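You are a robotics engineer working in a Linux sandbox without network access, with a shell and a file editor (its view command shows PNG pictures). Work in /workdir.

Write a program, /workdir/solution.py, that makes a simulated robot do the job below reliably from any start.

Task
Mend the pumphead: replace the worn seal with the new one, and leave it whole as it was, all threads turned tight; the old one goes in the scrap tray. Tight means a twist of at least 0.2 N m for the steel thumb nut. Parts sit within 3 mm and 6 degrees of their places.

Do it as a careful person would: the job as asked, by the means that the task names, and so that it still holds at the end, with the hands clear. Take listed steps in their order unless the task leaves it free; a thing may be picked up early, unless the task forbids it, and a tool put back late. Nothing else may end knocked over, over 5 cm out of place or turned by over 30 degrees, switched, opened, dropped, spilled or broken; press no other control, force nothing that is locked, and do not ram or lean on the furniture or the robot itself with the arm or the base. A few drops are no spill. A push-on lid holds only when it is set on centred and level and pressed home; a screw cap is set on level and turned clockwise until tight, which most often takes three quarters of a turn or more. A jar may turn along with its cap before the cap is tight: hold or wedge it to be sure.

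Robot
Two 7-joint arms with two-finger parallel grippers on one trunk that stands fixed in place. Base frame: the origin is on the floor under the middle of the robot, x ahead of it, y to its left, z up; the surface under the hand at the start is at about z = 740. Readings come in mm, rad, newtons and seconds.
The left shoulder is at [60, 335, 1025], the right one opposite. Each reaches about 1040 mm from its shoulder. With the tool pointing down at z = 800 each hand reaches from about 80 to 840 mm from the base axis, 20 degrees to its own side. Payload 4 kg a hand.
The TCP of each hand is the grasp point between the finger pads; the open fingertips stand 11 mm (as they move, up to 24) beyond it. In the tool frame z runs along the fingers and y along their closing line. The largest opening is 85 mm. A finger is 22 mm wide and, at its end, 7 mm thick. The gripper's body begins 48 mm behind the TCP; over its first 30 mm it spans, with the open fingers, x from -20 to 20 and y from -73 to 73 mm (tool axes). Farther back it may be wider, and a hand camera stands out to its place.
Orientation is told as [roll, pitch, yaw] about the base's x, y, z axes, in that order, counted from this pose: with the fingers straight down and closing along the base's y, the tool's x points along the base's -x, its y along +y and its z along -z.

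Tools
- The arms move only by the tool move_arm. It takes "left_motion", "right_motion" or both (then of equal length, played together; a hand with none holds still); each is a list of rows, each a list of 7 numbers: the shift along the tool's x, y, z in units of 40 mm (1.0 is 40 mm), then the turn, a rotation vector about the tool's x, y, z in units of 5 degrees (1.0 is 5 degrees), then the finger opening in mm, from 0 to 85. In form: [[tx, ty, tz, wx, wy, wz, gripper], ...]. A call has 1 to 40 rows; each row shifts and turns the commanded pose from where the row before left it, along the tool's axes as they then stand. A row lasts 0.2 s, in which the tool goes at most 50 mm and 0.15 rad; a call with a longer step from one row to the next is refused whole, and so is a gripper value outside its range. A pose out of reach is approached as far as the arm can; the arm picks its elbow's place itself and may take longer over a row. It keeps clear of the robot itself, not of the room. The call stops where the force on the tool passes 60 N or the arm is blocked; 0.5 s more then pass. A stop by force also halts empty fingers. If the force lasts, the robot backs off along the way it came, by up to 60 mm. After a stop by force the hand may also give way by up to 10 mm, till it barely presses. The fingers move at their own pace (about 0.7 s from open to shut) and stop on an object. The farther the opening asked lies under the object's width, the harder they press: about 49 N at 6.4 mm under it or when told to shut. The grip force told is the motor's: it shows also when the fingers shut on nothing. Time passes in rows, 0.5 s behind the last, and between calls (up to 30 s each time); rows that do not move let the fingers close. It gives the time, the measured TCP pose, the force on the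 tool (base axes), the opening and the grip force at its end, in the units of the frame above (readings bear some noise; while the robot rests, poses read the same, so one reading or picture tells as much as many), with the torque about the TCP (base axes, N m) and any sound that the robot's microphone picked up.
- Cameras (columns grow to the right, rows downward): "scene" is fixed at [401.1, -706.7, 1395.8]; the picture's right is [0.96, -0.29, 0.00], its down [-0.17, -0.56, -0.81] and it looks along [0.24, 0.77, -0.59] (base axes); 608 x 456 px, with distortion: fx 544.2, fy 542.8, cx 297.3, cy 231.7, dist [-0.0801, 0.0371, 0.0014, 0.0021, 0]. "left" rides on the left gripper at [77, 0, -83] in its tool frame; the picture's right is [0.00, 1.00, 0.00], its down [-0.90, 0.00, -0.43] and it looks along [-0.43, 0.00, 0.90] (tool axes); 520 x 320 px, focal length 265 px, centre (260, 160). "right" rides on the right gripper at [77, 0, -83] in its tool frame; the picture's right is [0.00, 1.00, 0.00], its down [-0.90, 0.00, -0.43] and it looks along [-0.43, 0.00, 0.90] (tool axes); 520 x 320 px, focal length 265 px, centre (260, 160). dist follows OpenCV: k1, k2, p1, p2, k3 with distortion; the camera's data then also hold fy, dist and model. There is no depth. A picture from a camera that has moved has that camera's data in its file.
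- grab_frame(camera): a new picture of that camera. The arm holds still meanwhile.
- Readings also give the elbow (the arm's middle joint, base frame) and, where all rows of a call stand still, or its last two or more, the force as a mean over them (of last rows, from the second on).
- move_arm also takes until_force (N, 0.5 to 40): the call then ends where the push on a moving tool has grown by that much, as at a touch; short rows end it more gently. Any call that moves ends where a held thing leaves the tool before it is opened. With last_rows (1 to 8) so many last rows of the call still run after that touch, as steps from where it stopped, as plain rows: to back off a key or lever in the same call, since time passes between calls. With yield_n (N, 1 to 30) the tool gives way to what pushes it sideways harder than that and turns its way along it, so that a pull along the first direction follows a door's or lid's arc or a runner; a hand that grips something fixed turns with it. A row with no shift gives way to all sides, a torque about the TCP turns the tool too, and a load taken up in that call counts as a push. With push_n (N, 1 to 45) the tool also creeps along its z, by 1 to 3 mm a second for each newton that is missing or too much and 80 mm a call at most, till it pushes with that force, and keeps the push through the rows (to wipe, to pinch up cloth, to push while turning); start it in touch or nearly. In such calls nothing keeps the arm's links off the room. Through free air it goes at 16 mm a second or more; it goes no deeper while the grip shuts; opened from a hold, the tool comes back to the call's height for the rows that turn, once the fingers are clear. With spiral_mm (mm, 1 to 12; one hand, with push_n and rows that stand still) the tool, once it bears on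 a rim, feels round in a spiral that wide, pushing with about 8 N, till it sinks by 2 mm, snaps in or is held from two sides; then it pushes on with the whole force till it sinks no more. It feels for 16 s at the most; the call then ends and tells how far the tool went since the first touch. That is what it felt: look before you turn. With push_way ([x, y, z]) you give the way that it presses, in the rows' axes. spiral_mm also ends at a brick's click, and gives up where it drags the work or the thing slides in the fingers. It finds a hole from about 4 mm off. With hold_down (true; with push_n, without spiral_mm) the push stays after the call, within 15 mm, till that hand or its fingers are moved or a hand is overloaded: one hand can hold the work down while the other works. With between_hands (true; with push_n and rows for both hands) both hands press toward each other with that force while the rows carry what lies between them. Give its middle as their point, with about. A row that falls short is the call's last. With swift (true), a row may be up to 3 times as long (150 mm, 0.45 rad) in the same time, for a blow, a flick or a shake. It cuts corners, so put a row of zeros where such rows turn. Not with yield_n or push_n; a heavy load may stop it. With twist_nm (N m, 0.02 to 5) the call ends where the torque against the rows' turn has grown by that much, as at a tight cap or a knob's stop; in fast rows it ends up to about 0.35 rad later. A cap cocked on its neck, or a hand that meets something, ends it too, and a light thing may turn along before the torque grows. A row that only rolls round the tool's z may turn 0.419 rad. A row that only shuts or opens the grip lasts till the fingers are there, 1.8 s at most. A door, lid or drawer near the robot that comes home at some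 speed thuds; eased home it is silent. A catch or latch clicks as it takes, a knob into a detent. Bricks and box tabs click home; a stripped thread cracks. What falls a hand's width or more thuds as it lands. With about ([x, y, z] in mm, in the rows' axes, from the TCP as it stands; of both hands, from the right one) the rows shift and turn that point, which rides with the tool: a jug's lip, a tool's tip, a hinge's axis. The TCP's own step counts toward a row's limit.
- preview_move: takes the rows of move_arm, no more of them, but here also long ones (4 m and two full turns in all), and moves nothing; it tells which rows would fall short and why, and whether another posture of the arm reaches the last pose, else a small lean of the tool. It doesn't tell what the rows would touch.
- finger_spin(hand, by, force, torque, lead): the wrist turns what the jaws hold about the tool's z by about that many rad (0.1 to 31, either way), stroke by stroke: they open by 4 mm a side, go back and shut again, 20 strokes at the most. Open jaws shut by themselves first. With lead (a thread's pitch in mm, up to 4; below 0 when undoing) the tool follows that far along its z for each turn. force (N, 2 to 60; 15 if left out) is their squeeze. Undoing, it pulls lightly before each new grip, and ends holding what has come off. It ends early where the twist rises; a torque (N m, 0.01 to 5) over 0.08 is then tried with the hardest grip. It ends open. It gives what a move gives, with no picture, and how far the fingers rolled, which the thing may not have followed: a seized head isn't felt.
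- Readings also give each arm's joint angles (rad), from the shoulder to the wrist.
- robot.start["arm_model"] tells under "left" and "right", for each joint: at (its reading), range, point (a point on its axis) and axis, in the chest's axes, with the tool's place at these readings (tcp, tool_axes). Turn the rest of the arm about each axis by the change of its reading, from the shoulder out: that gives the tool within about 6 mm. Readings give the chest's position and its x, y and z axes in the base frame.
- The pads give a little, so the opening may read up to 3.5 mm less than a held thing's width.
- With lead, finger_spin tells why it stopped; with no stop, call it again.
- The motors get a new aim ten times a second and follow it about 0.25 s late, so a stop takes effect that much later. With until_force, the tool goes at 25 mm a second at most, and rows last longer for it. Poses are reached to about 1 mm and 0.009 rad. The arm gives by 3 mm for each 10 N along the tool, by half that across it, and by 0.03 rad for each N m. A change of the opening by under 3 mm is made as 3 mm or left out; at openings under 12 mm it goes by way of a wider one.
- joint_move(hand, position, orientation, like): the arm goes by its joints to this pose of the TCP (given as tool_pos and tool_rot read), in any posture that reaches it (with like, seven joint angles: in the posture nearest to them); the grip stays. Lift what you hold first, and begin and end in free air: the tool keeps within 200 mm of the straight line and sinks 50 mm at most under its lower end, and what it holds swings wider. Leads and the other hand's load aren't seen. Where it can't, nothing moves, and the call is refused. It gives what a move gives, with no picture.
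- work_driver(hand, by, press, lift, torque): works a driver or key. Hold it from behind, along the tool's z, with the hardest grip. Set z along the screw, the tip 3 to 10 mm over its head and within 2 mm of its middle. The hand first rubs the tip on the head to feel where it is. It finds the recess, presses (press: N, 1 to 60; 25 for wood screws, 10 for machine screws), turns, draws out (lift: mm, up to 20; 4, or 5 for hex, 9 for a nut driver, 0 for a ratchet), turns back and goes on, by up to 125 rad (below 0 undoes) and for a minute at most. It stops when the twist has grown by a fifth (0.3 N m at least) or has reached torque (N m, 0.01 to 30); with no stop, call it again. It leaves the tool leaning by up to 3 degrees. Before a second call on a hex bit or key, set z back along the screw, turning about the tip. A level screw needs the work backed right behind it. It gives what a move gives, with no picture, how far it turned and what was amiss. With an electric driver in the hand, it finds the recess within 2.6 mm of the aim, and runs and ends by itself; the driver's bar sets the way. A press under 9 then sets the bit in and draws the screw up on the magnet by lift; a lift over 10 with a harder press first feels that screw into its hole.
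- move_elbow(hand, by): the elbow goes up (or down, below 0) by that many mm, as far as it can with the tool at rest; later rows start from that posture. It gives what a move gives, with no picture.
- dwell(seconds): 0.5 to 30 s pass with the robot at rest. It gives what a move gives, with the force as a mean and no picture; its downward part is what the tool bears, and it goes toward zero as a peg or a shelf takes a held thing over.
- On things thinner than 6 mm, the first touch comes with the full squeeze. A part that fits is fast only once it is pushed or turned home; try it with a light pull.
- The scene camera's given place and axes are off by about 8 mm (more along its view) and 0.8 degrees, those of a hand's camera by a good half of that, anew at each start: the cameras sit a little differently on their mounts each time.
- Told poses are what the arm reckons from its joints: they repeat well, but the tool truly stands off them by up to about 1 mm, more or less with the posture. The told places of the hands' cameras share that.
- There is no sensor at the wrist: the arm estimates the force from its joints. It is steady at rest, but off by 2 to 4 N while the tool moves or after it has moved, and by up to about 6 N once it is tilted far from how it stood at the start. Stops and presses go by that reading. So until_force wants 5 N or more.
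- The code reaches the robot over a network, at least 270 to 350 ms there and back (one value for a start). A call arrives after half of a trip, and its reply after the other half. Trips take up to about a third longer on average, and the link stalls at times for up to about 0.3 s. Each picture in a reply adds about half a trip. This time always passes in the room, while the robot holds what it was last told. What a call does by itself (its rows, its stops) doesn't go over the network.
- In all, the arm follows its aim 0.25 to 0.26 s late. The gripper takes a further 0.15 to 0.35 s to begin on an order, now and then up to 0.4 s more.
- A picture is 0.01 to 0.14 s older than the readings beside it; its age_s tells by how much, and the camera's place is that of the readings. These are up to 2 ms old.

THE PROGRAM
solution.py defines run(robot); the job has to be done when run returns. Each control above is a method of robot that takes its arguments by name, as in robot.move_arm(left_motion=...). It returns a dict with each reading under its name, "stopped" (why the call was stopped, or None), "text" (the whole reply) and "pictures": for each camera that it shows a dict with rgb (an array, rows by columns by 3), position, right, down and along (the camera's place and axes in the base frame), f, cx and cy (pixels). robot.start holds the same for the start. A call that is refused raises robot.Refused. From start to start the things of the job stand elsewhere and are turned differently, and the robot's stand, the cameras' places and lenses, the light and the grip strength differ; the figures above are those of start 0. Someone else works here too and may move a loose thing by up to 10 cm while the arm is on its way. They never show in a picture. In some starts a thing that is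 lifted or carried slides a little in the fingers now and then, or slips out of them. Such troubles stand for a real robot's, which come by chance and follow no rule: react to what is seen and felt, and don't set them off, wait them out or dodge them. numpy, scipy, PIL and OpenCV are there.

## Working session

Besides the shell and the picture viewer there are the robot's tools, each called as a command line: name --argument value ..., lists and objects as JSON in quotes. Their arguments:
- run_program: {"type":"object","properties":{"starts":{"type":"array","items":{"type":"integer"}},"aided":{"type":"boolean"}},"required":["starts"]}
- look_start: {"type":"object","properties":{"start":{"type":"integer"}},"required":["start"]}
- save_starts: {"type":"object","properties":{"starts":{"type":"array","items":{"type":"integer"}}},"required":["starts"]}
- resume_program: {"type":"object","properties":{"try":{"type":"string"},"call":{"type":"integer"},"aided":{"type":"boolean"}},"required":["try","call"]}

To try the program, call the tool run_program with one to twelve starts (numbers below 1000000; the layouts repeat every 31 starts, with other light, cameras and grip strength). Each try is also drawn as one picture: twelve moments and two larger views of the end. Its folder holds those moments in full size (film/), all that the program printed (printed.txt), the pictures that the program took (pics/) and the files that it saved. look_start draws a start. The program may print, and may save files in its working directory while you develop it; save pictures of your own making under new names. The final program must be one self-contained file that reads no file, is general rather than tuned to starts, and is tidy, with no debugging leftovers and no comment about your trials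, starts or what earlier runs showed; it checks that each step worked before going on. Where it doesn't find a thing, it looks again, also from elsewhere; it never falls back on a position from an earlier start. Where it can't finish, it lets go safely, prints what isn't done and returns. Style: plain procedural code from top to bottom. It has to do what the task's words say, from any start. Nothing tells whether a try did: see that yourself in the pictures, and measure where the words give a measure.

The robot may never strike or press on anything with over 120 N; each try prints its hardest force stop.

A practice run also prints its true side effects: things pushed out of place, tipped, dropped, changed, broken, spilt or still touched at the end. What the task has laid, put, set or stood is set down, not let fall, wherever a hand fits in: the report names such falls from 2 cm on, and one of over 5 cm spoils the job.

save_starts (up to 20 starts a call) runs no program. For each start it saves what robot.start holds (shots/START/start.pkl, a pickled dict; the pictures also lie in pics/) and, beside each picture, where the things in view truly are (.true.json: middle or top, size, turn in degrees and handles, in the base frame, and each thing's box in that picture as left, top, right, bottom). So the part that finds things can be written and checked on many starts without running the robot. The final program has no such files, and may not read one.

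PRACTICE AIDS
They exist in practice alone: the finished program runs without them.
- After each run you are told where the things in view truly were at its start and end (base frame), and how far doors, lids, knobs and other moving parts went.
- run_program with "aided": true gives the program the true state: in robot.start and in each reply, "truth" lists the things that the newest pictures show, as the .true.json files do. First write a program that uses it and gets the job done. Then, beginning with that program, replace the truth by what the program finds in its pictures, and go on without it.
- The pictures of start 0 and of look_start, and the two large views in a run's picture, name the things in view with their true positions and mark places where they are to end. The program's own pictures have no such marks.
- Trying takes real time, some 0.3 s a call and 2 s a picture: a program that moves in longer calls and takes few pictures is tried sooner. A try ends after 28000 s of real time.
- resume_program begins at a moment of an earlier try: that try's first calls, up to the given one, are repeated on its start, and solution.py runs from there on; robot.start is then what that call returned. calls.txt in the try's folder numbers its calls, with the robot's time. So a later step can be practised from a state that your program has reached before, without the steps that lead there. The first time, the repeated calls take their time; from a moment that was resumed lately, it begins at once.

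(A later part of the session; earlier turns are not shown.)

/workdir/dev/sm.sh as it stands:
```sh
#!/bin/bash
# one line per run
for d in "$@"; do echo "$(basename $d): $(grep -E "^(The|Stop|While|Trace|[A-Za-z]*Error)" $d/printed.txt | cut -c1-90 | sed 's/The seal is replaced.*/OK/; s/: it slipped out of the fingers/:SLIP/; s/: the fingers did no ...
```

run_program --starts '[112,113,114,115,116,117,118,119]' --aided true

```text
start 112: the program ran to its end; ended at 2010 s after 701 calls; force stops 0; side effects: none; picture: runs/037_start112/film.png
truly, at the start (base frame, mm): wash housing middle [688.0, 0.0, 789.0], turned -90.0 degrees; seal middle [592.0, 233.0, 752.0], turned 155.0 degrees; steel head block middle [688.0, 0.0, 811.0], turned -90.0 degrees; clamp bar middle [688.0, 0.0, 830.0], turned -90.0 degrees; steel thumb nut middle [688.0, 25.0, 842.0], turned -90.0 degrees; steel thumb nut middle [688.0, -25.0, 842.0], turned -90.0 degrees; scrap top [650.0, -192.0, 744.0], turned -95.0 degrees; scrap tray middle [650.0, -192.0, 751.0], turned -95.0 degrees; dark parts board middle [617.0, 182.0, 746.0], turned -50.0 degrees
truly, at the end (base frame, mm): wash housing middle [688.0, 0.0, 789.0], turned -90.0 degrees; steel head block middle [689.0, 0.0, 811.0], turned -90.0 degrees; clamp bar middle [689.0, 0.0, 830.0], turned -90.0 degrees; steel thumb nut middle [688.0, 25.0, 842.0], turned 142.0 degrees; steel thumb nut middle [688.0, -25.0, 842.0], turned -176.0 degrees; worn seal middle [650.0, -192.0, 748.0], turned -15.0 degrees; scrap top [650.0, -193.0, 744.0], turned -95.0 degrees; dark parts board middle [617.0, 182.0, 746.0], turned -50.0 degrees; scrap tray middle [650.0, -193.0, 751.0], turned -95.0 degrees
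                                                                                                                                                                                                                                                                                                                                                                                                                                                                                                                                                                                                                                                                                                                                                                                                                                                                                                                                                                                                                                                                                                                                                                                                                                                                                                                                                                                                                                                                                                                                                                                                                                                                                                                                                                                                                                                                                                                                                                                                                                                                                                                                                                                                                                                                                                                                                                                                                                                                                                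                                                                                                  .

start 113: the program ran to its end; ended at 2035 s after 707 calls; force stops 0; side effects: none; picture: runs/037_start113/film.png
truly, at the start (base frame, mm): wash housing middle [638.0, 50.0, 789.0], turned -90.0 degrees; seal middle [540.0, 89.0, 744.0], turned -88.0 degrees; steel head block middle [638.0, 50.0, 811.0], turned -90.0 degrees; clamp bar middle [638.0, 50.0, 830.0], turned -90.0 degrees; steel thumb nut middle [638.0, 75.0, 842.0], turned -90.0 degrees; steel thumb nut middle [638.0, 25.0, 842.0], turned -90.0 degrees; scrap top [717.0, -141.0, 744.0], turned -97.0 degrees; scrap tray middle [717.0, -141.0, 751.0], turned -97.0 degrees; dark parts board middle [617.0, 277.0, 746.0], turned -88.0 degrees
truly, at the end (base frame, mm): wash housing middle [639.0, 50.0, 789.0], turned -90.0 degrees; steel head block middle [638.0, 51.0, 811.0], turned -89.0 degrees; clamp bar middle [639.0, 51.0, 830.0], turned -90.0 degrees; steel thumb nut middle [638.0, 75.0, 842.0], turned 81.0 degrees; steel thumb nut middle [638.0, 25.0, 842.0], turned -132.0 degrees; worn seal middle [716.0, -139.0, 748.0], turned -69.0 degrees; scrap top [717.0, -141.0, 744.0], turned -97.0 degrees; dark parts board middle [617.0, 277.0, 746.0], turned -88.0 degrees; manifold lid middle [638.0, -760.0, 768.0], turned -180.0 degrees
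                                                                                                                                                                                                                                                                                                                                                                                                                                                                                                                                                                                                                                                                                                                                                                                                                                                                                                                                                                                                                                                                                                                                                                                                                                                                                                                                                                                                                                                                                                                                                                                                                                                                                                                                                                                                                                                                                                                                                                                                                                                                                                                                                                                                                                                                                                                                                                                                                                                                                                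                                                                                                  .

start 114: the program ran to its end; ended at 1248 s after 251 calls; force stops 0; side effects: none; picture: runs/037_start114/film.png
truly, at the start (base frame, mm): wash housing middle [638.0, -50.0, 789.0], turned -90.0 degrees; seal middle [427.0, 303.0, 744.0], turned 51.0 degrees; steel head block middle [638.0, -50.0, 811.0], turned -90.0 degrees; clamp bar middle [638.0, -50.0, 830.0], turned -90.0 degrees; steel thumb nut middle [638.0, -25.0, 842.0], turned -90.0 degrees; steel thumb nut middle [638.0, -75.0, 842.0], turned -90.0 degrees; scrap top [538.0, -172.0, 744.0], turned -67.0 degrees; scrap tray middle [538.0, -172.0, 751.0], turned -67.0 degrees; dark parts board middle [603.0, 136.0, 746.0], turned -75.0 degrees
truly, at the end (base frame, mm): seal middle [427.0, 303.0, 744.0], turned 51.0 degrees; steel head block middle [638.0, -50.0, 811.0], turned -90.0 degrees; steel thumb nut middle [307.0, -700.0, 753.0], turned -103.0 degrees; steel thumb nut middle [638.0, -75.0, 842.0], turned -90.0 degrees; red fitting middle [452.0, 587.0, 747.0], turned 90.0 degrees; scrap tray middle [538.0, -172.0, 751.0], turned -67.0 degrees
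                                                                                                                                                                                                                                                                                                                                                                                                                                                                                                                                                                                                                                                                                                                                                                                                                                                                                                                                                                                                                                                                                                                                                                                                                                                                                                                                                                                                                                                                                                                                                                                                                                                                                                                                                                                                                                                                                                                                                                                                                                                                                                                                                                                                                                                                                                                                                                                                                                                                                                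                                                                                                  .

start 115: the program ran to its end; ended at 1535 s after 588 calls; force stops 0; side effects: none; picture: runs/037_start115/film.png
truly, at the start (base frame, mm): wash housing middle [688.0, -100.0, 789.0], turned -90.0 degrees; seal middle [610.0, 199.0, 749.0], turned -178.0 degrees; steel head block middle [688.0, -100.0, 811.0], turned -90.0 degrees; clamp bar middle [688.0, -100.0, 830.0], turned -90.0 degrees; steel thumb nut middle [688.0, -75.0, 842.0], turned -90.0 degrees; steel thumb nut middle [688.0, -125.0, 842.0], turned -90.0 degrees; scrap top [676.0, -259.0, 744.0], turned -115.0 degrees; scrap tray middle [676.0, -259.0, 751.0], turned -115.0 degrees
truly, at the end (base frame, mm): wash housing middle [688.0, -100.0, 789.0], turned -90.0 degrees; seal middle [688.0, -100.0, 808.0], turned 174.0 degrees; steel head block middle [688.0, -100.0, 811.0], turned -90.0 degrees; clamp bar middle [625.0, -124.0, 756.0], turned -19.0 degrees; steel thumb nut middle [589.0, -59.0, 747.0], turned 90.0 degrees; steel thumb nut middle [627.0, -146.0, 753.0], turned -90.0 degrees; worn seal middle [676.0, -257.0, 748.0], turned -90.0 degrees; scrap top [676.0, -259.0, 744.0], turned -115.0 degrees; scrap tray middle [676.0, -259.0, 751.0], turned -115.0 degrees
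                                                                                                                                                                                                                                                                                                                                                                                                                                                                                                                                                                                                                                                                                                                                                                                                                                                                                                                                                                                                                                                                                                                                                                                                                                                                                                                                                                                                                                                                                                                                                                                                                                                                                                                                                                                                                                                                                                                                                                                                                                                                                                                                                                                                                                                                                                                                                                                                                                                                                                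                                                                                                  .

start 116: the program ran to its end; ended at 1660 s after 629 calls; force stops 0; side effects: none; picture: runs/037_start116/film.png
truly, at the start (base frame, mm): wash housing middle [688.0, -100.0, 789.0], turned -90.0 degrees; seal middle [698.0, 270.0, 744.0], turned -48.0 degrees; steel head block middle [688.0, -100.0, 811.0], turned -90.0 degrees; clamp bar middle [688.0, -100.0, 830.0], turned -90.0 degrees; steel thumb nut middle [688.0, -75.0, 842.0], turned -90.0 degrees; steel thumb nut middle [688.0, -125.0, 842.0], turned -90.0 degrees; scrap top [687.0, -305.0, 744.0], turned -63.0 degrees; scrap tray middle [687.0, -305.0, 751.0], turned -63.0 degrees; dark parts board middle [666.0, 81.0, 746.0], turned -93.0 degrees
truly, at the end (base frame, mm): wash housing middle [688.0, -100.0, 789.0], turned -90.0 degrees; seal middle [688.0, -100.0, 808.0], turned -78.0 degrees; steel head block middle [688.0, -100.0, 811.0], turned -90.0 degrees; clamp bar middle [688.0, -100.0, 830.0], turned -89.0 degrees; steel thumb nut middle [688.0, -75.0, 842.0], turned -146.0 degrees; steel thumb nut middle [688.0, -125.0, 842.0], turned -78.0 degrees; worn seal middle [687.0, -305.0, 748.0], turned -70.0 degrees; scrap top [687.0, -305.0, 744.0], turned -63.0 degrees; scrap tray middle [687.0, -305.0, 751.0], turned -63.0 degrees
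                                                                                                                                                                                                                                                                                                                                                                                                                                                                                                                                                                                                                                                                                                                                                                                                                                                                                                                                                                                                                                                                                                                                                                                                                                                                                                                                                                                                                                                                                                                                                                                                                                                                                                                                                                                                                                                                                                                                                                                                                                                                                                                                                                                                                                                                                                                                                                                                                                                                                                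                                                                                                  .

start 117: the program ran to its end; ended at 1776 s after 435 calls; force stops 0; side effects: none; picture: runs/037_start117/film.png
truly, at the start (base frame, mm): wash housing middle [638.0, 50.0, 789.0], turned -90.0 degrees; seal middle [464.0, 236.0, 744.0], turned 76.0 degrees; steel head block middle [638.0, 50.0, 811.0], turned -90.0 degrees; clamp bar middle [638.0, 50.0, 830.0], turned -90.0 degrees; steel thumb nut middle [638.0, 75.0, 842.0], turned -90.0 degrees; steel thumb nut middle [638.0, 25.0, 842.0], turned -90.0 degrees; scrap top [651.0, -174.0, 744.0], turned -95.0 degrees; scrap tray middle [651.0, -174.0, 751.0], turned -95.0 degrees; dark parts board middle [664.0, 263.0, 746.0], turned -97.0 degrees
truly, at the end (base frame, mm): wash housing middle [638.0, 50.0, 789.0], turned -90.0 degrees; steel head block middle [637.0, 50.0, 811.0], turned -90.0 degrees; clamp bar middle [552.0, -17.0, 744.0], turned -122.0 degrees; steel thumb nut middle [366.0, 91.0, 747.0], turned 68.0 degrees; steel thumb nut middle [527.0, 1.0, 747.0], turned 107.0 degrees; red fitting middle [452.0, 687.0, 747.0], turned 90.0 degrees; dark parts board middle [664.0, 263.0, 746.0], turned -97.0 degrees; manifold lid middle [638.0, -760.0, 768.0], turned 180.0 degrees
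                                                                                                                                                                                                                                                                                                                                                                                                                                                                                                                                                                                                                                                                                                                                                                                                                                                                                                                                                                                                                                                                                                                                                                                                                                                                                                                                                                                                                                                                                                                                                                                                                                                                                                                                                                                                                                                                                                                                                                                                                                                                                                                                                                                                                                                                                                                                                                                                                                                                                                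                                                                                                  .

start 118: the program ran to its end; ended at 2384 s after 646 calls; force stops 0; side effects: ph nut1 on the floor; picture: runs/037_start118/film.png
truly, at the start (base frame, mm): wash housing middle [688.0, -100.0, 789.0], turned -90.0 degrees; seal middle [615.0, 185.0, 752.0], turned -51.0 degrees; steel head block middle [688.0, -100.0, 811.0], turned -90.0 degrees; clamp bar middle [688.0, -100.0, 830.0], turned -90.0 degrees; steel thumb nut middle [688.0, -75.0, 842.0], turned -90.0 degrees; steel thumb nut middle [688.0, -125.0, 842.0], turned -90.0 degrees; scrap top [529.0, -170.0, 744.0], turned 164.0 degrees; scrap tray middle [529.0, -170.0, 751.0], turned 164.0 degrees; dark parts board middle [620.0, 136.0, 746.0], turned -86.0 degrees
truly, at the end (base frame, mm): steel thumb nut middle [534.0, -47.0, 747.0], turned -89.0 degrees; red fitting middle [502.0, 537.0, 747.0], turned 90.0 degrees; scrap tray middle [528.0, -172.0, 751.0], turned 165.0 degrees
                                                                                                                                                                                                                                                                                                                                                                                                                                                                                                                                                                                                                                                                                                                                                                                                                                                                                                                                                                                                                                                                                                                                                                                                                                                                                                                                           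                                                                                                                                                                                                                                                                                                                                                                                                                                                                                                                                                                                                                                                                                                                                                                                                                                                                                                                                                                                                                                                                                                                                                                                                                                                       .

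start 119: the program ran to its end; ended at 1433 s after 612 calls; force stops 0; side effects: none; picture: runs/037_start119/film.png
truly, at the start (base frame, mm): wash housing middle [638.0, -150.0, 789.0], turned -90.0 degrees; seal middle [421.0, -90.0, 744.0], turned -95.0 degrees; steel head block middle [638.0, -150.0, 811.0], turned -90.0 degrees; clamp bar middle [638.0, -150.0, 830.0], turned -90.0 degrees; steel thumb nut middle [638.0, -125.0, 842.0], turned -90.0 degrees; steel thumb nut middle [638.0, -175.0, 842.0], turned -90.0 degrees; scrap top [490.0, -294.0, 744.0], turned 38.0 degrees; scrap tray middle [490.0, -294.0, 751.0], turned 38.0 degrees; dark parts board middle [560.0, 70.0, 746.0], turned -88.0 degrees
truly, at the end (base frame, mm): wash housing middle [638.0, -150.0, 789.0], turned -90.0 degrees; seal middle [638.0, -150.0, 808.0], turned -113.0 degrees; steel head block middle [638.0, -150.0, 811.0], turned -89.0 degrees; clamp bar middle [638.0, -150.0, 830.0], turned -89.0 degrees; steel thumb nut middle [638.0, -125.0, 842.0], turned -88.0 degrees; steel thumb nut middle [638.0, -175.0, 842.0], turned 139.0 degrees; worn seal middle [491.0, -294.0, 748.0], turned -94.0 degrees; scrap top [490.0, -294.0, 744.0], turned 38.0 degrees; scrap tray middle [490.0, -294.0, 751.0], turned 38.0 degrees
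                                                                                                                                                                                                                                                                                                                                                                                                                                                                                                                                                                                                                                                                                                                                                                                                                                                                                                                                                                                                                                                                                                                                                                                                                                                                                                                                                                                                                                                                                                                                                                                                                                                                                                                                                                                                                                                                                                                                                                                                                                                                                                                                                                                                                                                                                                                                                                                                                                                                                                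                                                                                                  .
```

```bash
cd /workdir; ls runs | tail -20; dev/sm.sh runs/037_*; wc -l dev/main.py
```

```text
035_start101
035_start102
035_start103
035_start104
035_start105
035_start106
035_start107
035_start108
035_start109
035_start110
035_start111
036_start102
037_start112
037_start113
037_start114
037_start115
037_start116
037_start117
037_start118
037_start119
037_start112: worn seal:SLIP. new seal:SLIP. head block:SLIP. clamp bar:SLIP. outlet nut:SLIP. inlet nut:SLIP. OK  | none 4 oor 0 pics 113
037_start113: head block:SLIP. worn seal:SLIP. new seal:SLIP. head block:SLIP. clamp bar:SLIP. inlet nut:SLIP. OK  | none 3 oor 0 pics 121
037_start114: inlet nut:SLIP. Stopped: the inlet nut was not found. Not done: inlet nut (aside), outlet nut (aside), cla  | none 18 oor 0 pics 80
037_start115: inlet nut:SLIP. outlet nut:SLIP. new seal:SLIP. new seal:SLIP. clamp bar:SLIP. Stopped: the clamp bar could not be brought to its place. Not done: clamp bar (seat), outl  | none 0 oor 0 pics 107
037_start116: head block:SLIP. worn seal:SLIP. new seal:NOGRIP. head block:SLIP. head block:SLIP. clamp bar:SLIP. OK  | none 4 oor 0 pics 102
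037_start117: clamp bar:SLIP. head block:SLIP. worn seal:SLIP. head block:SLIP. Stopped: the head block was not found. Not done: head block (seat), clamp bar (seat), outl  | none 10 oor 0 pics 106
037_start118: inlet nut:SLIP. outlet nut:SLIP. clamp bar:SLIP. new seal:SLIP. head block:SLIP. clamp bar:SLIP. outlet nut:SLIP. Stopped: the outlet nut was not found. Not done: outlet nut (seat), inlet nut (seat).  | none 27 oor 0 pics 165
037_start119: worn seal:SLIP. new seal:SLIP. clamp bar:SLIP. inlet nut:SLIP. OK  | none 0 oor 0 pics 85
1340 dev/main.py
```

```bash
cd /workdir; sed -n 1,460p dev/main.py
```

```text
"""Replaces the worn seal of the pumphead with the new one.

The hand cameras survey the bench and are calibrated on the pump. The thumb nuts, the clamp bar and
the head block are laid aside, the worn seal goes into the scrap tray and the new one onto the
piston, and the parts go back in reverse order. Each part is found anew before it is taken,
measured in the fingers before it is put down, and looked at afterwards.

Lengths are in mm and angles in degrees. The place of a thing is (centre, axes). A pose of the tool
is (x, y, z, yaw, tilt), where the tilt turns it about the closing line of the fingers.
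"""
from itertools import product
from types import SimpleNamespace

import cv2
import numpy as np
from scipy.ndimage import maximum_filter1d
from scipy.optimize import least_squares
from scipy.spatial.transform import Rotation

UP = np.array([0.0, 0.0, 1.0])
LEVEL = np.eye(3)
CENTRE = (0, 0, 0)

SIDE = {"left": 1, "right": -1}
SHOULDER = {hand: np.array([60.0, 330.0 * side, 1025.0]) for hand, side in SIDE.items()}
REST = {hand: np.array([450.0, 460.0 * side, 1030.0, 60.0 * side, 0]) for hand, side in SIDE.items()}
POSTURE = [-0.6, 0.35, -0.3, 1.6, 0.1, 1.3, 2.4]  # joint angles at rest: elbow up, nothing turned over
UPPER_ARM, FOREARM = 420.8, 314.4
WRIST = 309.5                       # from the tool point back to the wrist
REACH = 733.0                       # from the shoulder to the wrist
WINDING = np.array([12.0, 322.0])   # the range of the last joint, as a yaw from the arm's direction
TILTS = (-45, 30)                   # beyond these the flange or the camera meets the table
EYE = np.array([77.0, 0.0, -83.0])  # the hand camera in the tool's frame, and where it looks
GAZE = np.array([-0.43, 0.0, 0.9])

CELL = 2.0                          # the map of the bench
CORNER = np.array([250.0, -600.0])
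CELLS = np.stack(np.mgrid[:376, :601], -1) * CELL + CORNER

NUT_WIDTH = 26
BLOCK_LENGTH = 70                   # of the clamp bar, and of the head block between its ports
PITCH = 1.0                         # of the studs' thread
THREAD = 6.5                        # from where a nut starts to where it is tight
CLEARANCE = 15                      # by which the fingers open wider than a part
TWIST = 0.25                        # N m that a tight nut has to resist

now = SimpleNamespace()             # all that the program knows about the robot and the bench


class Mishap(Exception):
    """A step went wrong and can be tried again."""


class Unfinished(Exception):
    """The job cannot be carried on."""


# ---------------------------------------------------------------- shapes

def turn(axis, angle):
    return Rotation.from_euler(axis, angle, degrees=True).as_matrix()


def heading(vector):
    return np.degrees(np.arctan2(vector[..., 1], vector[..., 0]))


def wrapped(angle):
    return (angle + 180) % 360 - 180


def circle(radius, z, face, x=0.0, wall=False):
    """Edge points of a level circle, each with its tangent and the normals of its two faces."""
    angle = np.linspace(0, 2 * np.pi, max(12, int(radius * 3)), endpoint=False)
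    out = np.stack([np.cos(angle), np.sin(angle), 0 * angle], 1)
    flat = np.tile(UP * face, (len(angle), 1))
    return np.stack([out * radius + [x, 0, z], np.cross(UP, out), flat, out if wall else flat], 1)


def knurl(radius, heights):
    """Edge points of the grooves round a knob. Their normals are short, so they count only in a full view."""
    return np.array([[out * radius + UP * z, UP, out / 5, out / 5]
                     for out in turn("z", np.arange(0, 360, 10)[:, None])[:, 0] for z in heights])


def outline(length, width, z, face, corner=3.0, step=4.0):
    """Edge points of a level rectangle, without its rounded corners."""
    points = []
    for out in np.array([[1, 0, 0], [-1, 0, 0], [0, 1, 0], [0, -1, 0]], float):
        along = np.cross(UP, out)
        away, half = (length / 2, width / 2) if out[0] else (width / 2, length / 2)
        for s in np.linspace(corner - half, half - corner, int(2 * half / step)):
            points.append([out * away + along * s + UP * z, along, UP * face, out])
    return np.array(points)


def block(low, high, step=6.0):
    """Points on the surface of a box."""
    ticks = [np.linspace(a, b, int(np.ceil((b - a) / step)) + 1) for a, b in zip(low, high)]
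    points = np.stack(np.meshgrid(*ticks), -1).reshape(-1, 3)
    return points[(np.isclose(points, low) | np.isclose(points, high)).any(1)]


def drilled_block(length, width, height):
    """Edges of a block with two holes for the studs."""
    uprights = [[(x * (length - 1) / 2, y * (width - 1) / 2, z), UP, (x, 0, 0), (0, y, 0)]
                for x in (1, -1) for y in (1, -1) for z in np.arange(3 - height / 2, height / 2, 4)]
    return np.vstack([uprights] + [edge for face in (1, -1) for edge in (
        outline(length, width, face * height / 2, face),
        circle(3.35, face * height / 2, face, 25), circle(3.35, face * height / 2, face, -25))])


def part(size, edges, marks, tips, seat=None, bite=2.3, boost=1.0, circular=False, body=None, texture=()):
    """A loose thing, described from its centre.

    The marks tell which colour it shows where, and it is spotted by the first of them. It can lie
    tipped about its x axis by any of the tips. Its seat is counted from the pump's foot, and the
    fingertips reach past its centre by the bite. It is measured by its edges and sought by its
    features, which include its texture; the boost makes up for those that are mostly hidden.
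    """
    size, edges = np.array(size, float), np.vstack(edges)
    colour, mark = next(iter(marks.items()), (None, CENTRE))
    body = np.vstack(body) if body else edges[:, 0] if circular else block(-size / 2, size / 2)
    return SimpleNamespace(size=size, edges=edges, features=np.vstack([edges, *texture]), marks=marks, colour=colour,
                           mark=np.array(mark, float), tips=tips, seat=seat, bite=bite, boost=boost,
                           circular=circular, body=body)


def thumb_nut(x):
    edges = [NUT_TOP, circle(12.9, -1.5, -1, wall=True), circle(7, -7.5, -1),
             circle(3.2, 7.5, 1), circle(3.2, -7.5, -1), circle(3.3, -7.5, -1)]  # the dark hole counts twice
    return part((26, 26, 15), edges, {}, (0, 45, 90, 180), (x, 0, 102.5), bite=4.0, boost=1.75, circular=True,
                texture=[knurl(12.9, (0.5, 3, 5.5))])


NUT_TOP = np.vstack([circle(3.3, 7.5, 1), circle(12.3, 7.5, 1, wall=True)])
SEAL = [circle(3.3, 4.5, 1), circle(5.3, 4.5, 1), circle(6.9, 4.5, 1), circle(8.9, 4.5, 1, wall=True),
        circle(8.7, -4.5, -1, wall=True), circle(3.3, -4.5, -1)]
PORTS = [circle(4.8, out, 1, wall=True) @ turn("y", way) for way in (90, -90) for out in (43, 50)]
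PARTS = {
    "inlet nut": thumb_nut(25),
    "outlet nut": thumb_nut(-25),
    "clamp bar": part((70, 22, 9), [drilled_block(69.5, 21.6, 9)], {"blue": CENTRE}, (0, 90), (0, 0, 90.5)),
    "head block": part((100, 34, 30), [drilled_block(69.9, 33.8, 30), circle(9.2, -15, -1), *PORTS],
                       {"blue": (46, 0, 0), "red": (-46, 0, 0)}, (0, 90, -90, 180), (0, 0, 71), bite=6.0, boost=1.25,
                       body=[block((-35, -17, -15), (35, 17, 15)), block((-50, -5, -5), (50, 5, 5))]),
    "worn seal": part((18, 18, 9), SEAL, {"brown": CENTRE}, (0, 45, 90, 180), (0, 0, 68.5), circular=True),
    "new seal": part((18, 18, 9), SEAL, {"yellow": CENTRE}, (0, 45, 90, 180), (0, 0, 68.5), circular=True),
    "scrap tray": part((120, 90, 22), [outline(119.5, 89.5, 11, 1, 10), outline(115, 85.5, 11, 1, 10)],
                       {"red": CENTRE}, (0,)),
}
BOARD = (170, 200, 8)
NUTS = ("inlet nut", "outlet nut")

# The fixed body of the pump as (x, length, width, height): plate, drive, wash housing, backup ring,
# piston and studs. Its x axis points to the blue inlet.
PUMP_BODY = [(0, 150, 90, 8), (0, 84, 54, 42), (0, 70, 34, 56), (0, 18, 18, 64), (0, 6, 6, 77),
             (25, 6, 6, 108), (-25, 6, 6, 108)]
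SCREW = circle(4.3, 0, 1)
LANDMARKS = ([(SCREW, np.array([x, y, 8.5])) for x in (-63, 63) for y in (-33, 33)]
             + [(NUT_TOP, np.array(PARTS[name].seat)) for name in NUTS])


def shifted(edges, by):
    return edges + np.array([by, [0, 0, 0], [0, 0, 0], [0, 0, 0]], float)


BASE_EDGES = np.vstack([outline(150, 90, 8, 1, step=6), outline(84, 54, 42, 1, step=6)]
                       + [shifted(*landmark) for landmark in LANDMARKS[:4]])
PUMP_EDGES = np.vstack([BASE_EDGES] + [shifted(*landmark) for landmark in LANDMARKS[4:]])


def finger_length(opening):
    """How far the fingertips stand beyond the tool point."""
    return np.sqrt(57 ** 2 - (opening / 2 - 5.5) ** 2) - 32.7


def finger_shape(opening, side):
    tip, y = finger_length(opening), opening / 2
    return np.vstack([block((-11, y, tip - 38), (11, y + 7, tip), 5.5),
                      block((-11, y + 2, tip - 38), (11, y + 14, tip - 18), 7),
                      block((-18, y + 2, -60), (18, y + 30, tip - 42), 8)]) * [1, side, 1]


def hand_shape(opening):
    """Points on the fingers, the gripper's body, the flange and the camera, in the tool's frame."""
    return np.vstack([finger_shape(opening, 1), finger_shape(opening, -1),
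                      block((-20, -73, -78), (20, 73, -48), 9), block((-48, -48, -220), (48, 48, -78), 12),
                      block((50, -25, -125), (105, 25, -68), 9)])


# ---------------------------------------------------------------- the map of the bench

def disc(radius):
    size = 2 * int(radius / CELL) + 1
    return cv2.getStructuringElement(cv2.MORPH_ELLIPSE, (size, size))


def trimmed(cells, radius):
    """The cells without their specks and narrow strips."""
    return cv2.morphologyEx(np.uint8(cells), cv2.MORPH_OPEN, disc(radius)) > 0


def cell_of(points):
    index = np.rint((points[..., :2] - CORNER) / CELL).astype(int)
    return index[..., 0].clip(0, CELLS.shape[0] - 1), index[..., 1].clip(0, CELLS.shape[1] - 1)


def footprint(points):
    """The cells under the convex hull of the points."""
    corners = np.rint((points[:, 1::-1] - CORNER[::-1]) / CELL * 16).astype(np.int32)
    mask = np.zeros(CELLS.shape[:2], np.uint8)
    return cv2.fillConvexPoly(mask, cv2.convexHull(corners), 1, shift=4) > 0


def rectangle(place, length, width, x=0.0):
    corners = np.array([[x + a * length / 2, b * width / 2, 0] for a in (-1, 1) for b in (-1, 1)])
    return footprint(place[0] + corners @ place[1].T)


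def relief(without=None):
    """The height of all that is known to stand on the bench, but for one part and the held one."""
    height = now.ground + np.float32(now.table)
    pump = now.pump[now.hand]
    for x, length, width, top in PUMP_BODY:
        height[rectangle(pump, length, width, x)] = now.table + top
    for name, (centre, axes) in now.place.items():
        if name == without or (now.hold and name == now.hold.name):
            continue
        points = centre + PARTS[name].body @ axes.T
        under = footprint(points)
        if name == "scrap tray":
            floor = rectangle((centre, axes), 108, 78)
            height[floor] = np.maximum(height[floor], points[:, 2].min() + 4)
            under &= ~floor
        height[under] = np.maximum(height[under], points[:, 2].max())
    return height


def headroom(poses, shape, height, margin):
    """How far a shape on the tool stays above the relief at each pose, with a margin to the sides."""
    poses = np.atleast_2d(poses)
    points = shape @ tool_axes(poses).transpose(0, 2, 1) + poses[:, None, :3]
    return (points[..., 2] - cv2.dilate(height, disc(margin))[cell_of(points)]).min(1)


def in_sight(eye, point, height):
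    line = np.linspace(point, eye, 120)[2:]
    return (line[:, 2] >= height[cell_of(line)]).all()


def map_bench(views):
    """Sorts the bench into bare table, the parts board and tall things such as the leaflet."""
    points = np.dstack([CELLS, np.full(CELLS.shape[:2], now.table)])
    seen, bare, board, red = np.any([[sample(view, mask, points) for mask in (
        view.clear, view.colour["table"], view.colour["board"], view.colour["red"])] for view in views], 0)
    bare = trimmed(bare, 6)
    known = rectangle(now.pump[now.hand], 156, 96) | trimmed(red, 6)

    count, labels, stats, _ = cv2.connectedComponentsWithStats(np.uint8(trimmed(board & ~bare & ~known, 6)))
    for label in range(1, count):
        if stats[label, cv2.CC_STAT_AREA] * CELL ** 2 > 10000:
            middle, _, yaw = cv2.minAreaRect(np.float32(CELLS[labels == label]))
            fits = [fit(views, outline(*BOARD, 1, step=8), (np.r_[middle, now.table], turn("z", yaw + way)),
                        (12, 12, 0, 0, 0, 6), 2000) for way in (0, 90)]
            now.ground[rectangle(max(fits, key=lambda found: found.gain).place, *BOARD[:2])] = BOARD[2]

    tall = trimmed(seen & ~bare & ~known & (now.ground == 0), 24)
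    rise = np.zeros(CELLS.shape[1])
    for row, cells in zip(now.ground, tall):  # they are taken to lean steeply away from the robot
        rise = np.minimum(rise + 1.9 * CELL, 270) * cells
        row[cells] = rise[cells]
    now.tall = cv2.dilate(np.uint8(tall), disc(4)) > 0
    now.bare = ~trimmed(~bare, 16)


# ---------------------------------------------------------------- moving

def pose_at(point, yaw, tilt=0.0):
    return np.r_[point[:3], yaw, tilt]


def tool_axes(pose):
    return turn("ZY", pose[..., 3:] * [1, -1]) @ turn("y", 180)


def measured(hand):
    axes = Rotation.from_euler("xyz", now.reading[hand + "_tool_rot"]).as_matrix() @ turn("y", 180)
    return np.array(now.reading[hand + "_tool_pos"], float), axes


def opening_of(hand):
    return now.reading[hand + "_opening"]


def pose_of(hand):
    """The commanded pose. The last joint tells how far round the yaw has gone."""
    position, axes = now.aim[hand]
    winding = 180 - np.degrees(now.reading[hand + "_joint angles"][6])
    rough = heading(position - SHOULDER[hand]) + SIDE[hand] * winding
    yaw, pitch, _ = Rotation.from_matrix(axes @ turn("y", 180)).as_euler("ZYX", degrees=True)
    return pose_at(position, rough + wrapped(yaw - rough), -pitch)


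def yaw_range(hand, point):
    return np.sort(heading(point[:3] - SHOULDER[hand]) + SIDE[hand] * WINDING)


def hand_for(point):
    return min(SIDE, key=lambda hand: np.linalg.norm(point - SHOULDER[hand]))


def wrist_of(hand, poses):
    return poses[:, :3] - WRIST * tool_axes(poses)[:, :, 2] - SHOULDER[hand]


def wrist_bend(hand, poses):
    """The angle between the forearm and the tool, with the elbow up."""
    wrist = wrist_of(hand, poses)
    span = np.linalg.norm(wrist, axis=1)
    cosine = np.clip((FOREARM ** 2 + span ** 2 - UPPER_ARM ** 2) / (2 * FOREARM * span), -1, 1)
    droop = np.degrees(np.arccos(cosine) - np.arcsin(wrist[:, 2] / span))
    forearm = turn("ZY", np.c_[heading(wrist), droop])[:, :, 0]
    return np.degrees(np.arccos((forearm * tool_axes(poses)[:, :, 2]).sum(1)))


def in_reach(hand, poses):
    wrist = wrist_of(hand, poses)
    winding = SIDE[hand] * (poses[:, 3] - heading(wrist))
    return ((np.linalg.norm(wrist, axis=1) <= REACH) & (np.linalg.norm(wrist[:, :2], axis=1) >= 260)
            & (winding >= WINDING[0] - 1) & (winding <= WINDING[1] + 1) & (wrist_bend(hand, poses) < 108))


def pulled_into_reach(hand, poses):
    wrist = wrist_of(hand, poses)
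    most = np.sqrt(REACH ** 2 - wrist[:, 2] ** 2)
    share = np.maximum(0, 1 - most / np.linalg.norm(wrist[:, :2], axis=1))
    return poses - np.pad(wrist[:, :2] * share[:, None], ((0, 0), (0, 3)))


def raised(poses, by):
    return poses + np.multiply.outer(by, [0, 0, 1, 0, 0])


def play(hand, steps, **options):
    """Runs steps (shift in mm and turn in degrees, along the tool's axes). Tells if they were stopped."""
    rows = [[*map(float, np.divide(step, [40, 40, 40, 5, 5, 5])), float(now.grip[hand])] for step in steps]
    now.reading = now.robot.move_arm(**{hand + "_motion": rows}, **options)
    stopped = now.reading["stopped"]
    position, axes = now.aim[hand]
    for step in steps:
        position = position + axes @ step[:3]
        axes = axes @ Rotation.from_rotvec(step[3:], degrees=True).as_matrix()
    fell_short = stopped or "out of reach" in now.reading["text"]
    now.aim[hand] = measured(hand) if fell_short else (position, axes)
    if now.hold and ("left the tool" in (stopped or "") or opening_of(hand) < now.hold.width * 0.7):
        name, now.hold, position = now.hold.name, None, measured(hand)[0]
        now.place[name] = np.r_[position[:2], relief(name)[cell_of(position)] + PARTS[name].size[2] / 2], LEVEL
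        raise Mishap("it slipped out of the fingers")
    if stopped and not options:
        raise Mishap("the arm was stopped: " + stopped)
    return bool(stopped)


def follow(hand, poses, **options):
    """Goes through the poses, one a row, as far as it gets."""
    for first in range(0, len(poses), 40):
        position, axes = now.aim[hand]
        steps = []
        for pose in poses[first:first + 40]:
            twist = Rotation.from_matrix(axes.T @ tool_axes(pose)).as_rotvec(degrees=True)
            steps.append(np.r_[axes.T @ (pose[:3] - position), twist])
            position, axes = pose[:3], tool_axes(pose)
        if play(hand, steps, **options) or "out of reach" in now.reading["text"]:
            return


def between(start, goal, step):
    rows = max(1, np.linalg.norm((goal - start)[:3]) / step, np.linalg.norm((goal - start)[3:]) / 7)
    return np.linspace(start, goal, int(np.ceil(rows)) + 1)[1:]


def glide(hand, poses, step=30.0):
    """Goes straight from pose to pose through free air, and lets the aim follow where the tool really lands."""
    way = np.vstack([pose_of(hand), poses])
    follow(hand, pulled_into_reach(hand, np.vstack([between(a, b, step) for a, b in zip(way, way[1:])])))
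    position, axes = now.aim[hand]
    real_position, real_axes = measured(hand)
    error = Rotation.from_matrix(real_axes @ axes.T).as_rotvec()
    share = 0.3 if np.linalg.norm(real_position - position) < 3.5 else 0.9
    now.aim[hand] = (position + share * (real_position - position),
                     Rotation.from_rotvec(share * error).as_matrix() @ axes)


def lower(hand, goal, past=0.0, force=7.0):
    """Goes down to a pose, or past it, until it touches. Tells how far above the pose it ended."""
    follow(hand, between(pose_of(hand), raised(goal, -past), 2.5), until_force=force)
    position, axes = measured(hand)
    askew = Rotation.from_matrix(axes.T @ tool_axes(goal)).magnitude()
    if np.linalg.norm(position[:2] - goal[:2]) > 6 or askew > np.radians(5):
        raise Mishap("the arm could not take the pose for it")
    return position[2] - goal[2]


def set_fingers(hand, opening):
    now.grip[hand] = opening
    play(hand, np.zeros((2, 6)))


def roll(hand, yaw, rise=0.0, **options):
    """Turns the tool about its own axis to a yaw. Tells if it was stopped."""
    angle = pose_of(hand)[3] - yaw
    rows = max(1, int(np.ceil(abs(angle) / 23)))
    return play(hand, np.tile([0, 0, -rise / rows, 0, 0, angle / rows], (rows, 1)), **options)


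def unfold(hand):
    """Brings an arm to rest by its joints, in the posture that all other moves count on."""
    now.reading = now.robot.joint_move(hand=hand, position=REST[hand][:3].tolist(),
                                       orientation=np.radians([0, 0, REST[hand][3]]).tolist(), like=POSTURE)
    now.aim[hand] = measured(hand)


def held_shape(hold):
    return hold.offset + PARTS[hold.name].body @ held_axes(hold).T


def held_axes(hold):
    return turn("YZX", [hold.lean + 180, hold.facing, hold.tip])


def safe_heights(hand, poses):
    """The heights at which hand and load clear everything at these poses."""
    shape = hand_shape(min(85.0, max(opening_of(hand), now.grip[hand])))
    if now.hold:
        shape = np.vstack([shape, held_shape(now.hold)])
    height = np.maximum(relief(), now.table + 30) if now.pump else np.float32(now.ground + now.table + 150)
    return np.atleast_2d(poses)[:, 2] + 9 - headroom(poses, shape, height, 14)


def travel(hand, goal, opening=None):
    """Takes an empty hand up, across and down to the goal, or to the lowest safe height above it."""
    if now.hand != hand:
        travel(now.hand, REST[now.hand])
        now.hand = hand
    start = pose_of(hand)
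    goal = raised(goal, max(0, safe_heights(hand, goal)[0] - goal[2]))
    over = safe_heights(hand, pulled_into_reach(hand, np.vstack([start, between(start, goal, 8)]))).max()
    if over > start[2] + 1:
        glide(hand, raised(start, over - start[2]), 16)
    if opening is not None:
        now.grip[hand] = opening
    glide(hand, raised(goal, max(0, over - goal[2])), 35)
    if over > goal[2] + 1:
        glide(hand, goal, 20)


def carry(hand, goal):
    """Takes a load to the lowest safe height above the goal, on each stretch no higher than need be."""
    start = pose_of(hand)
```

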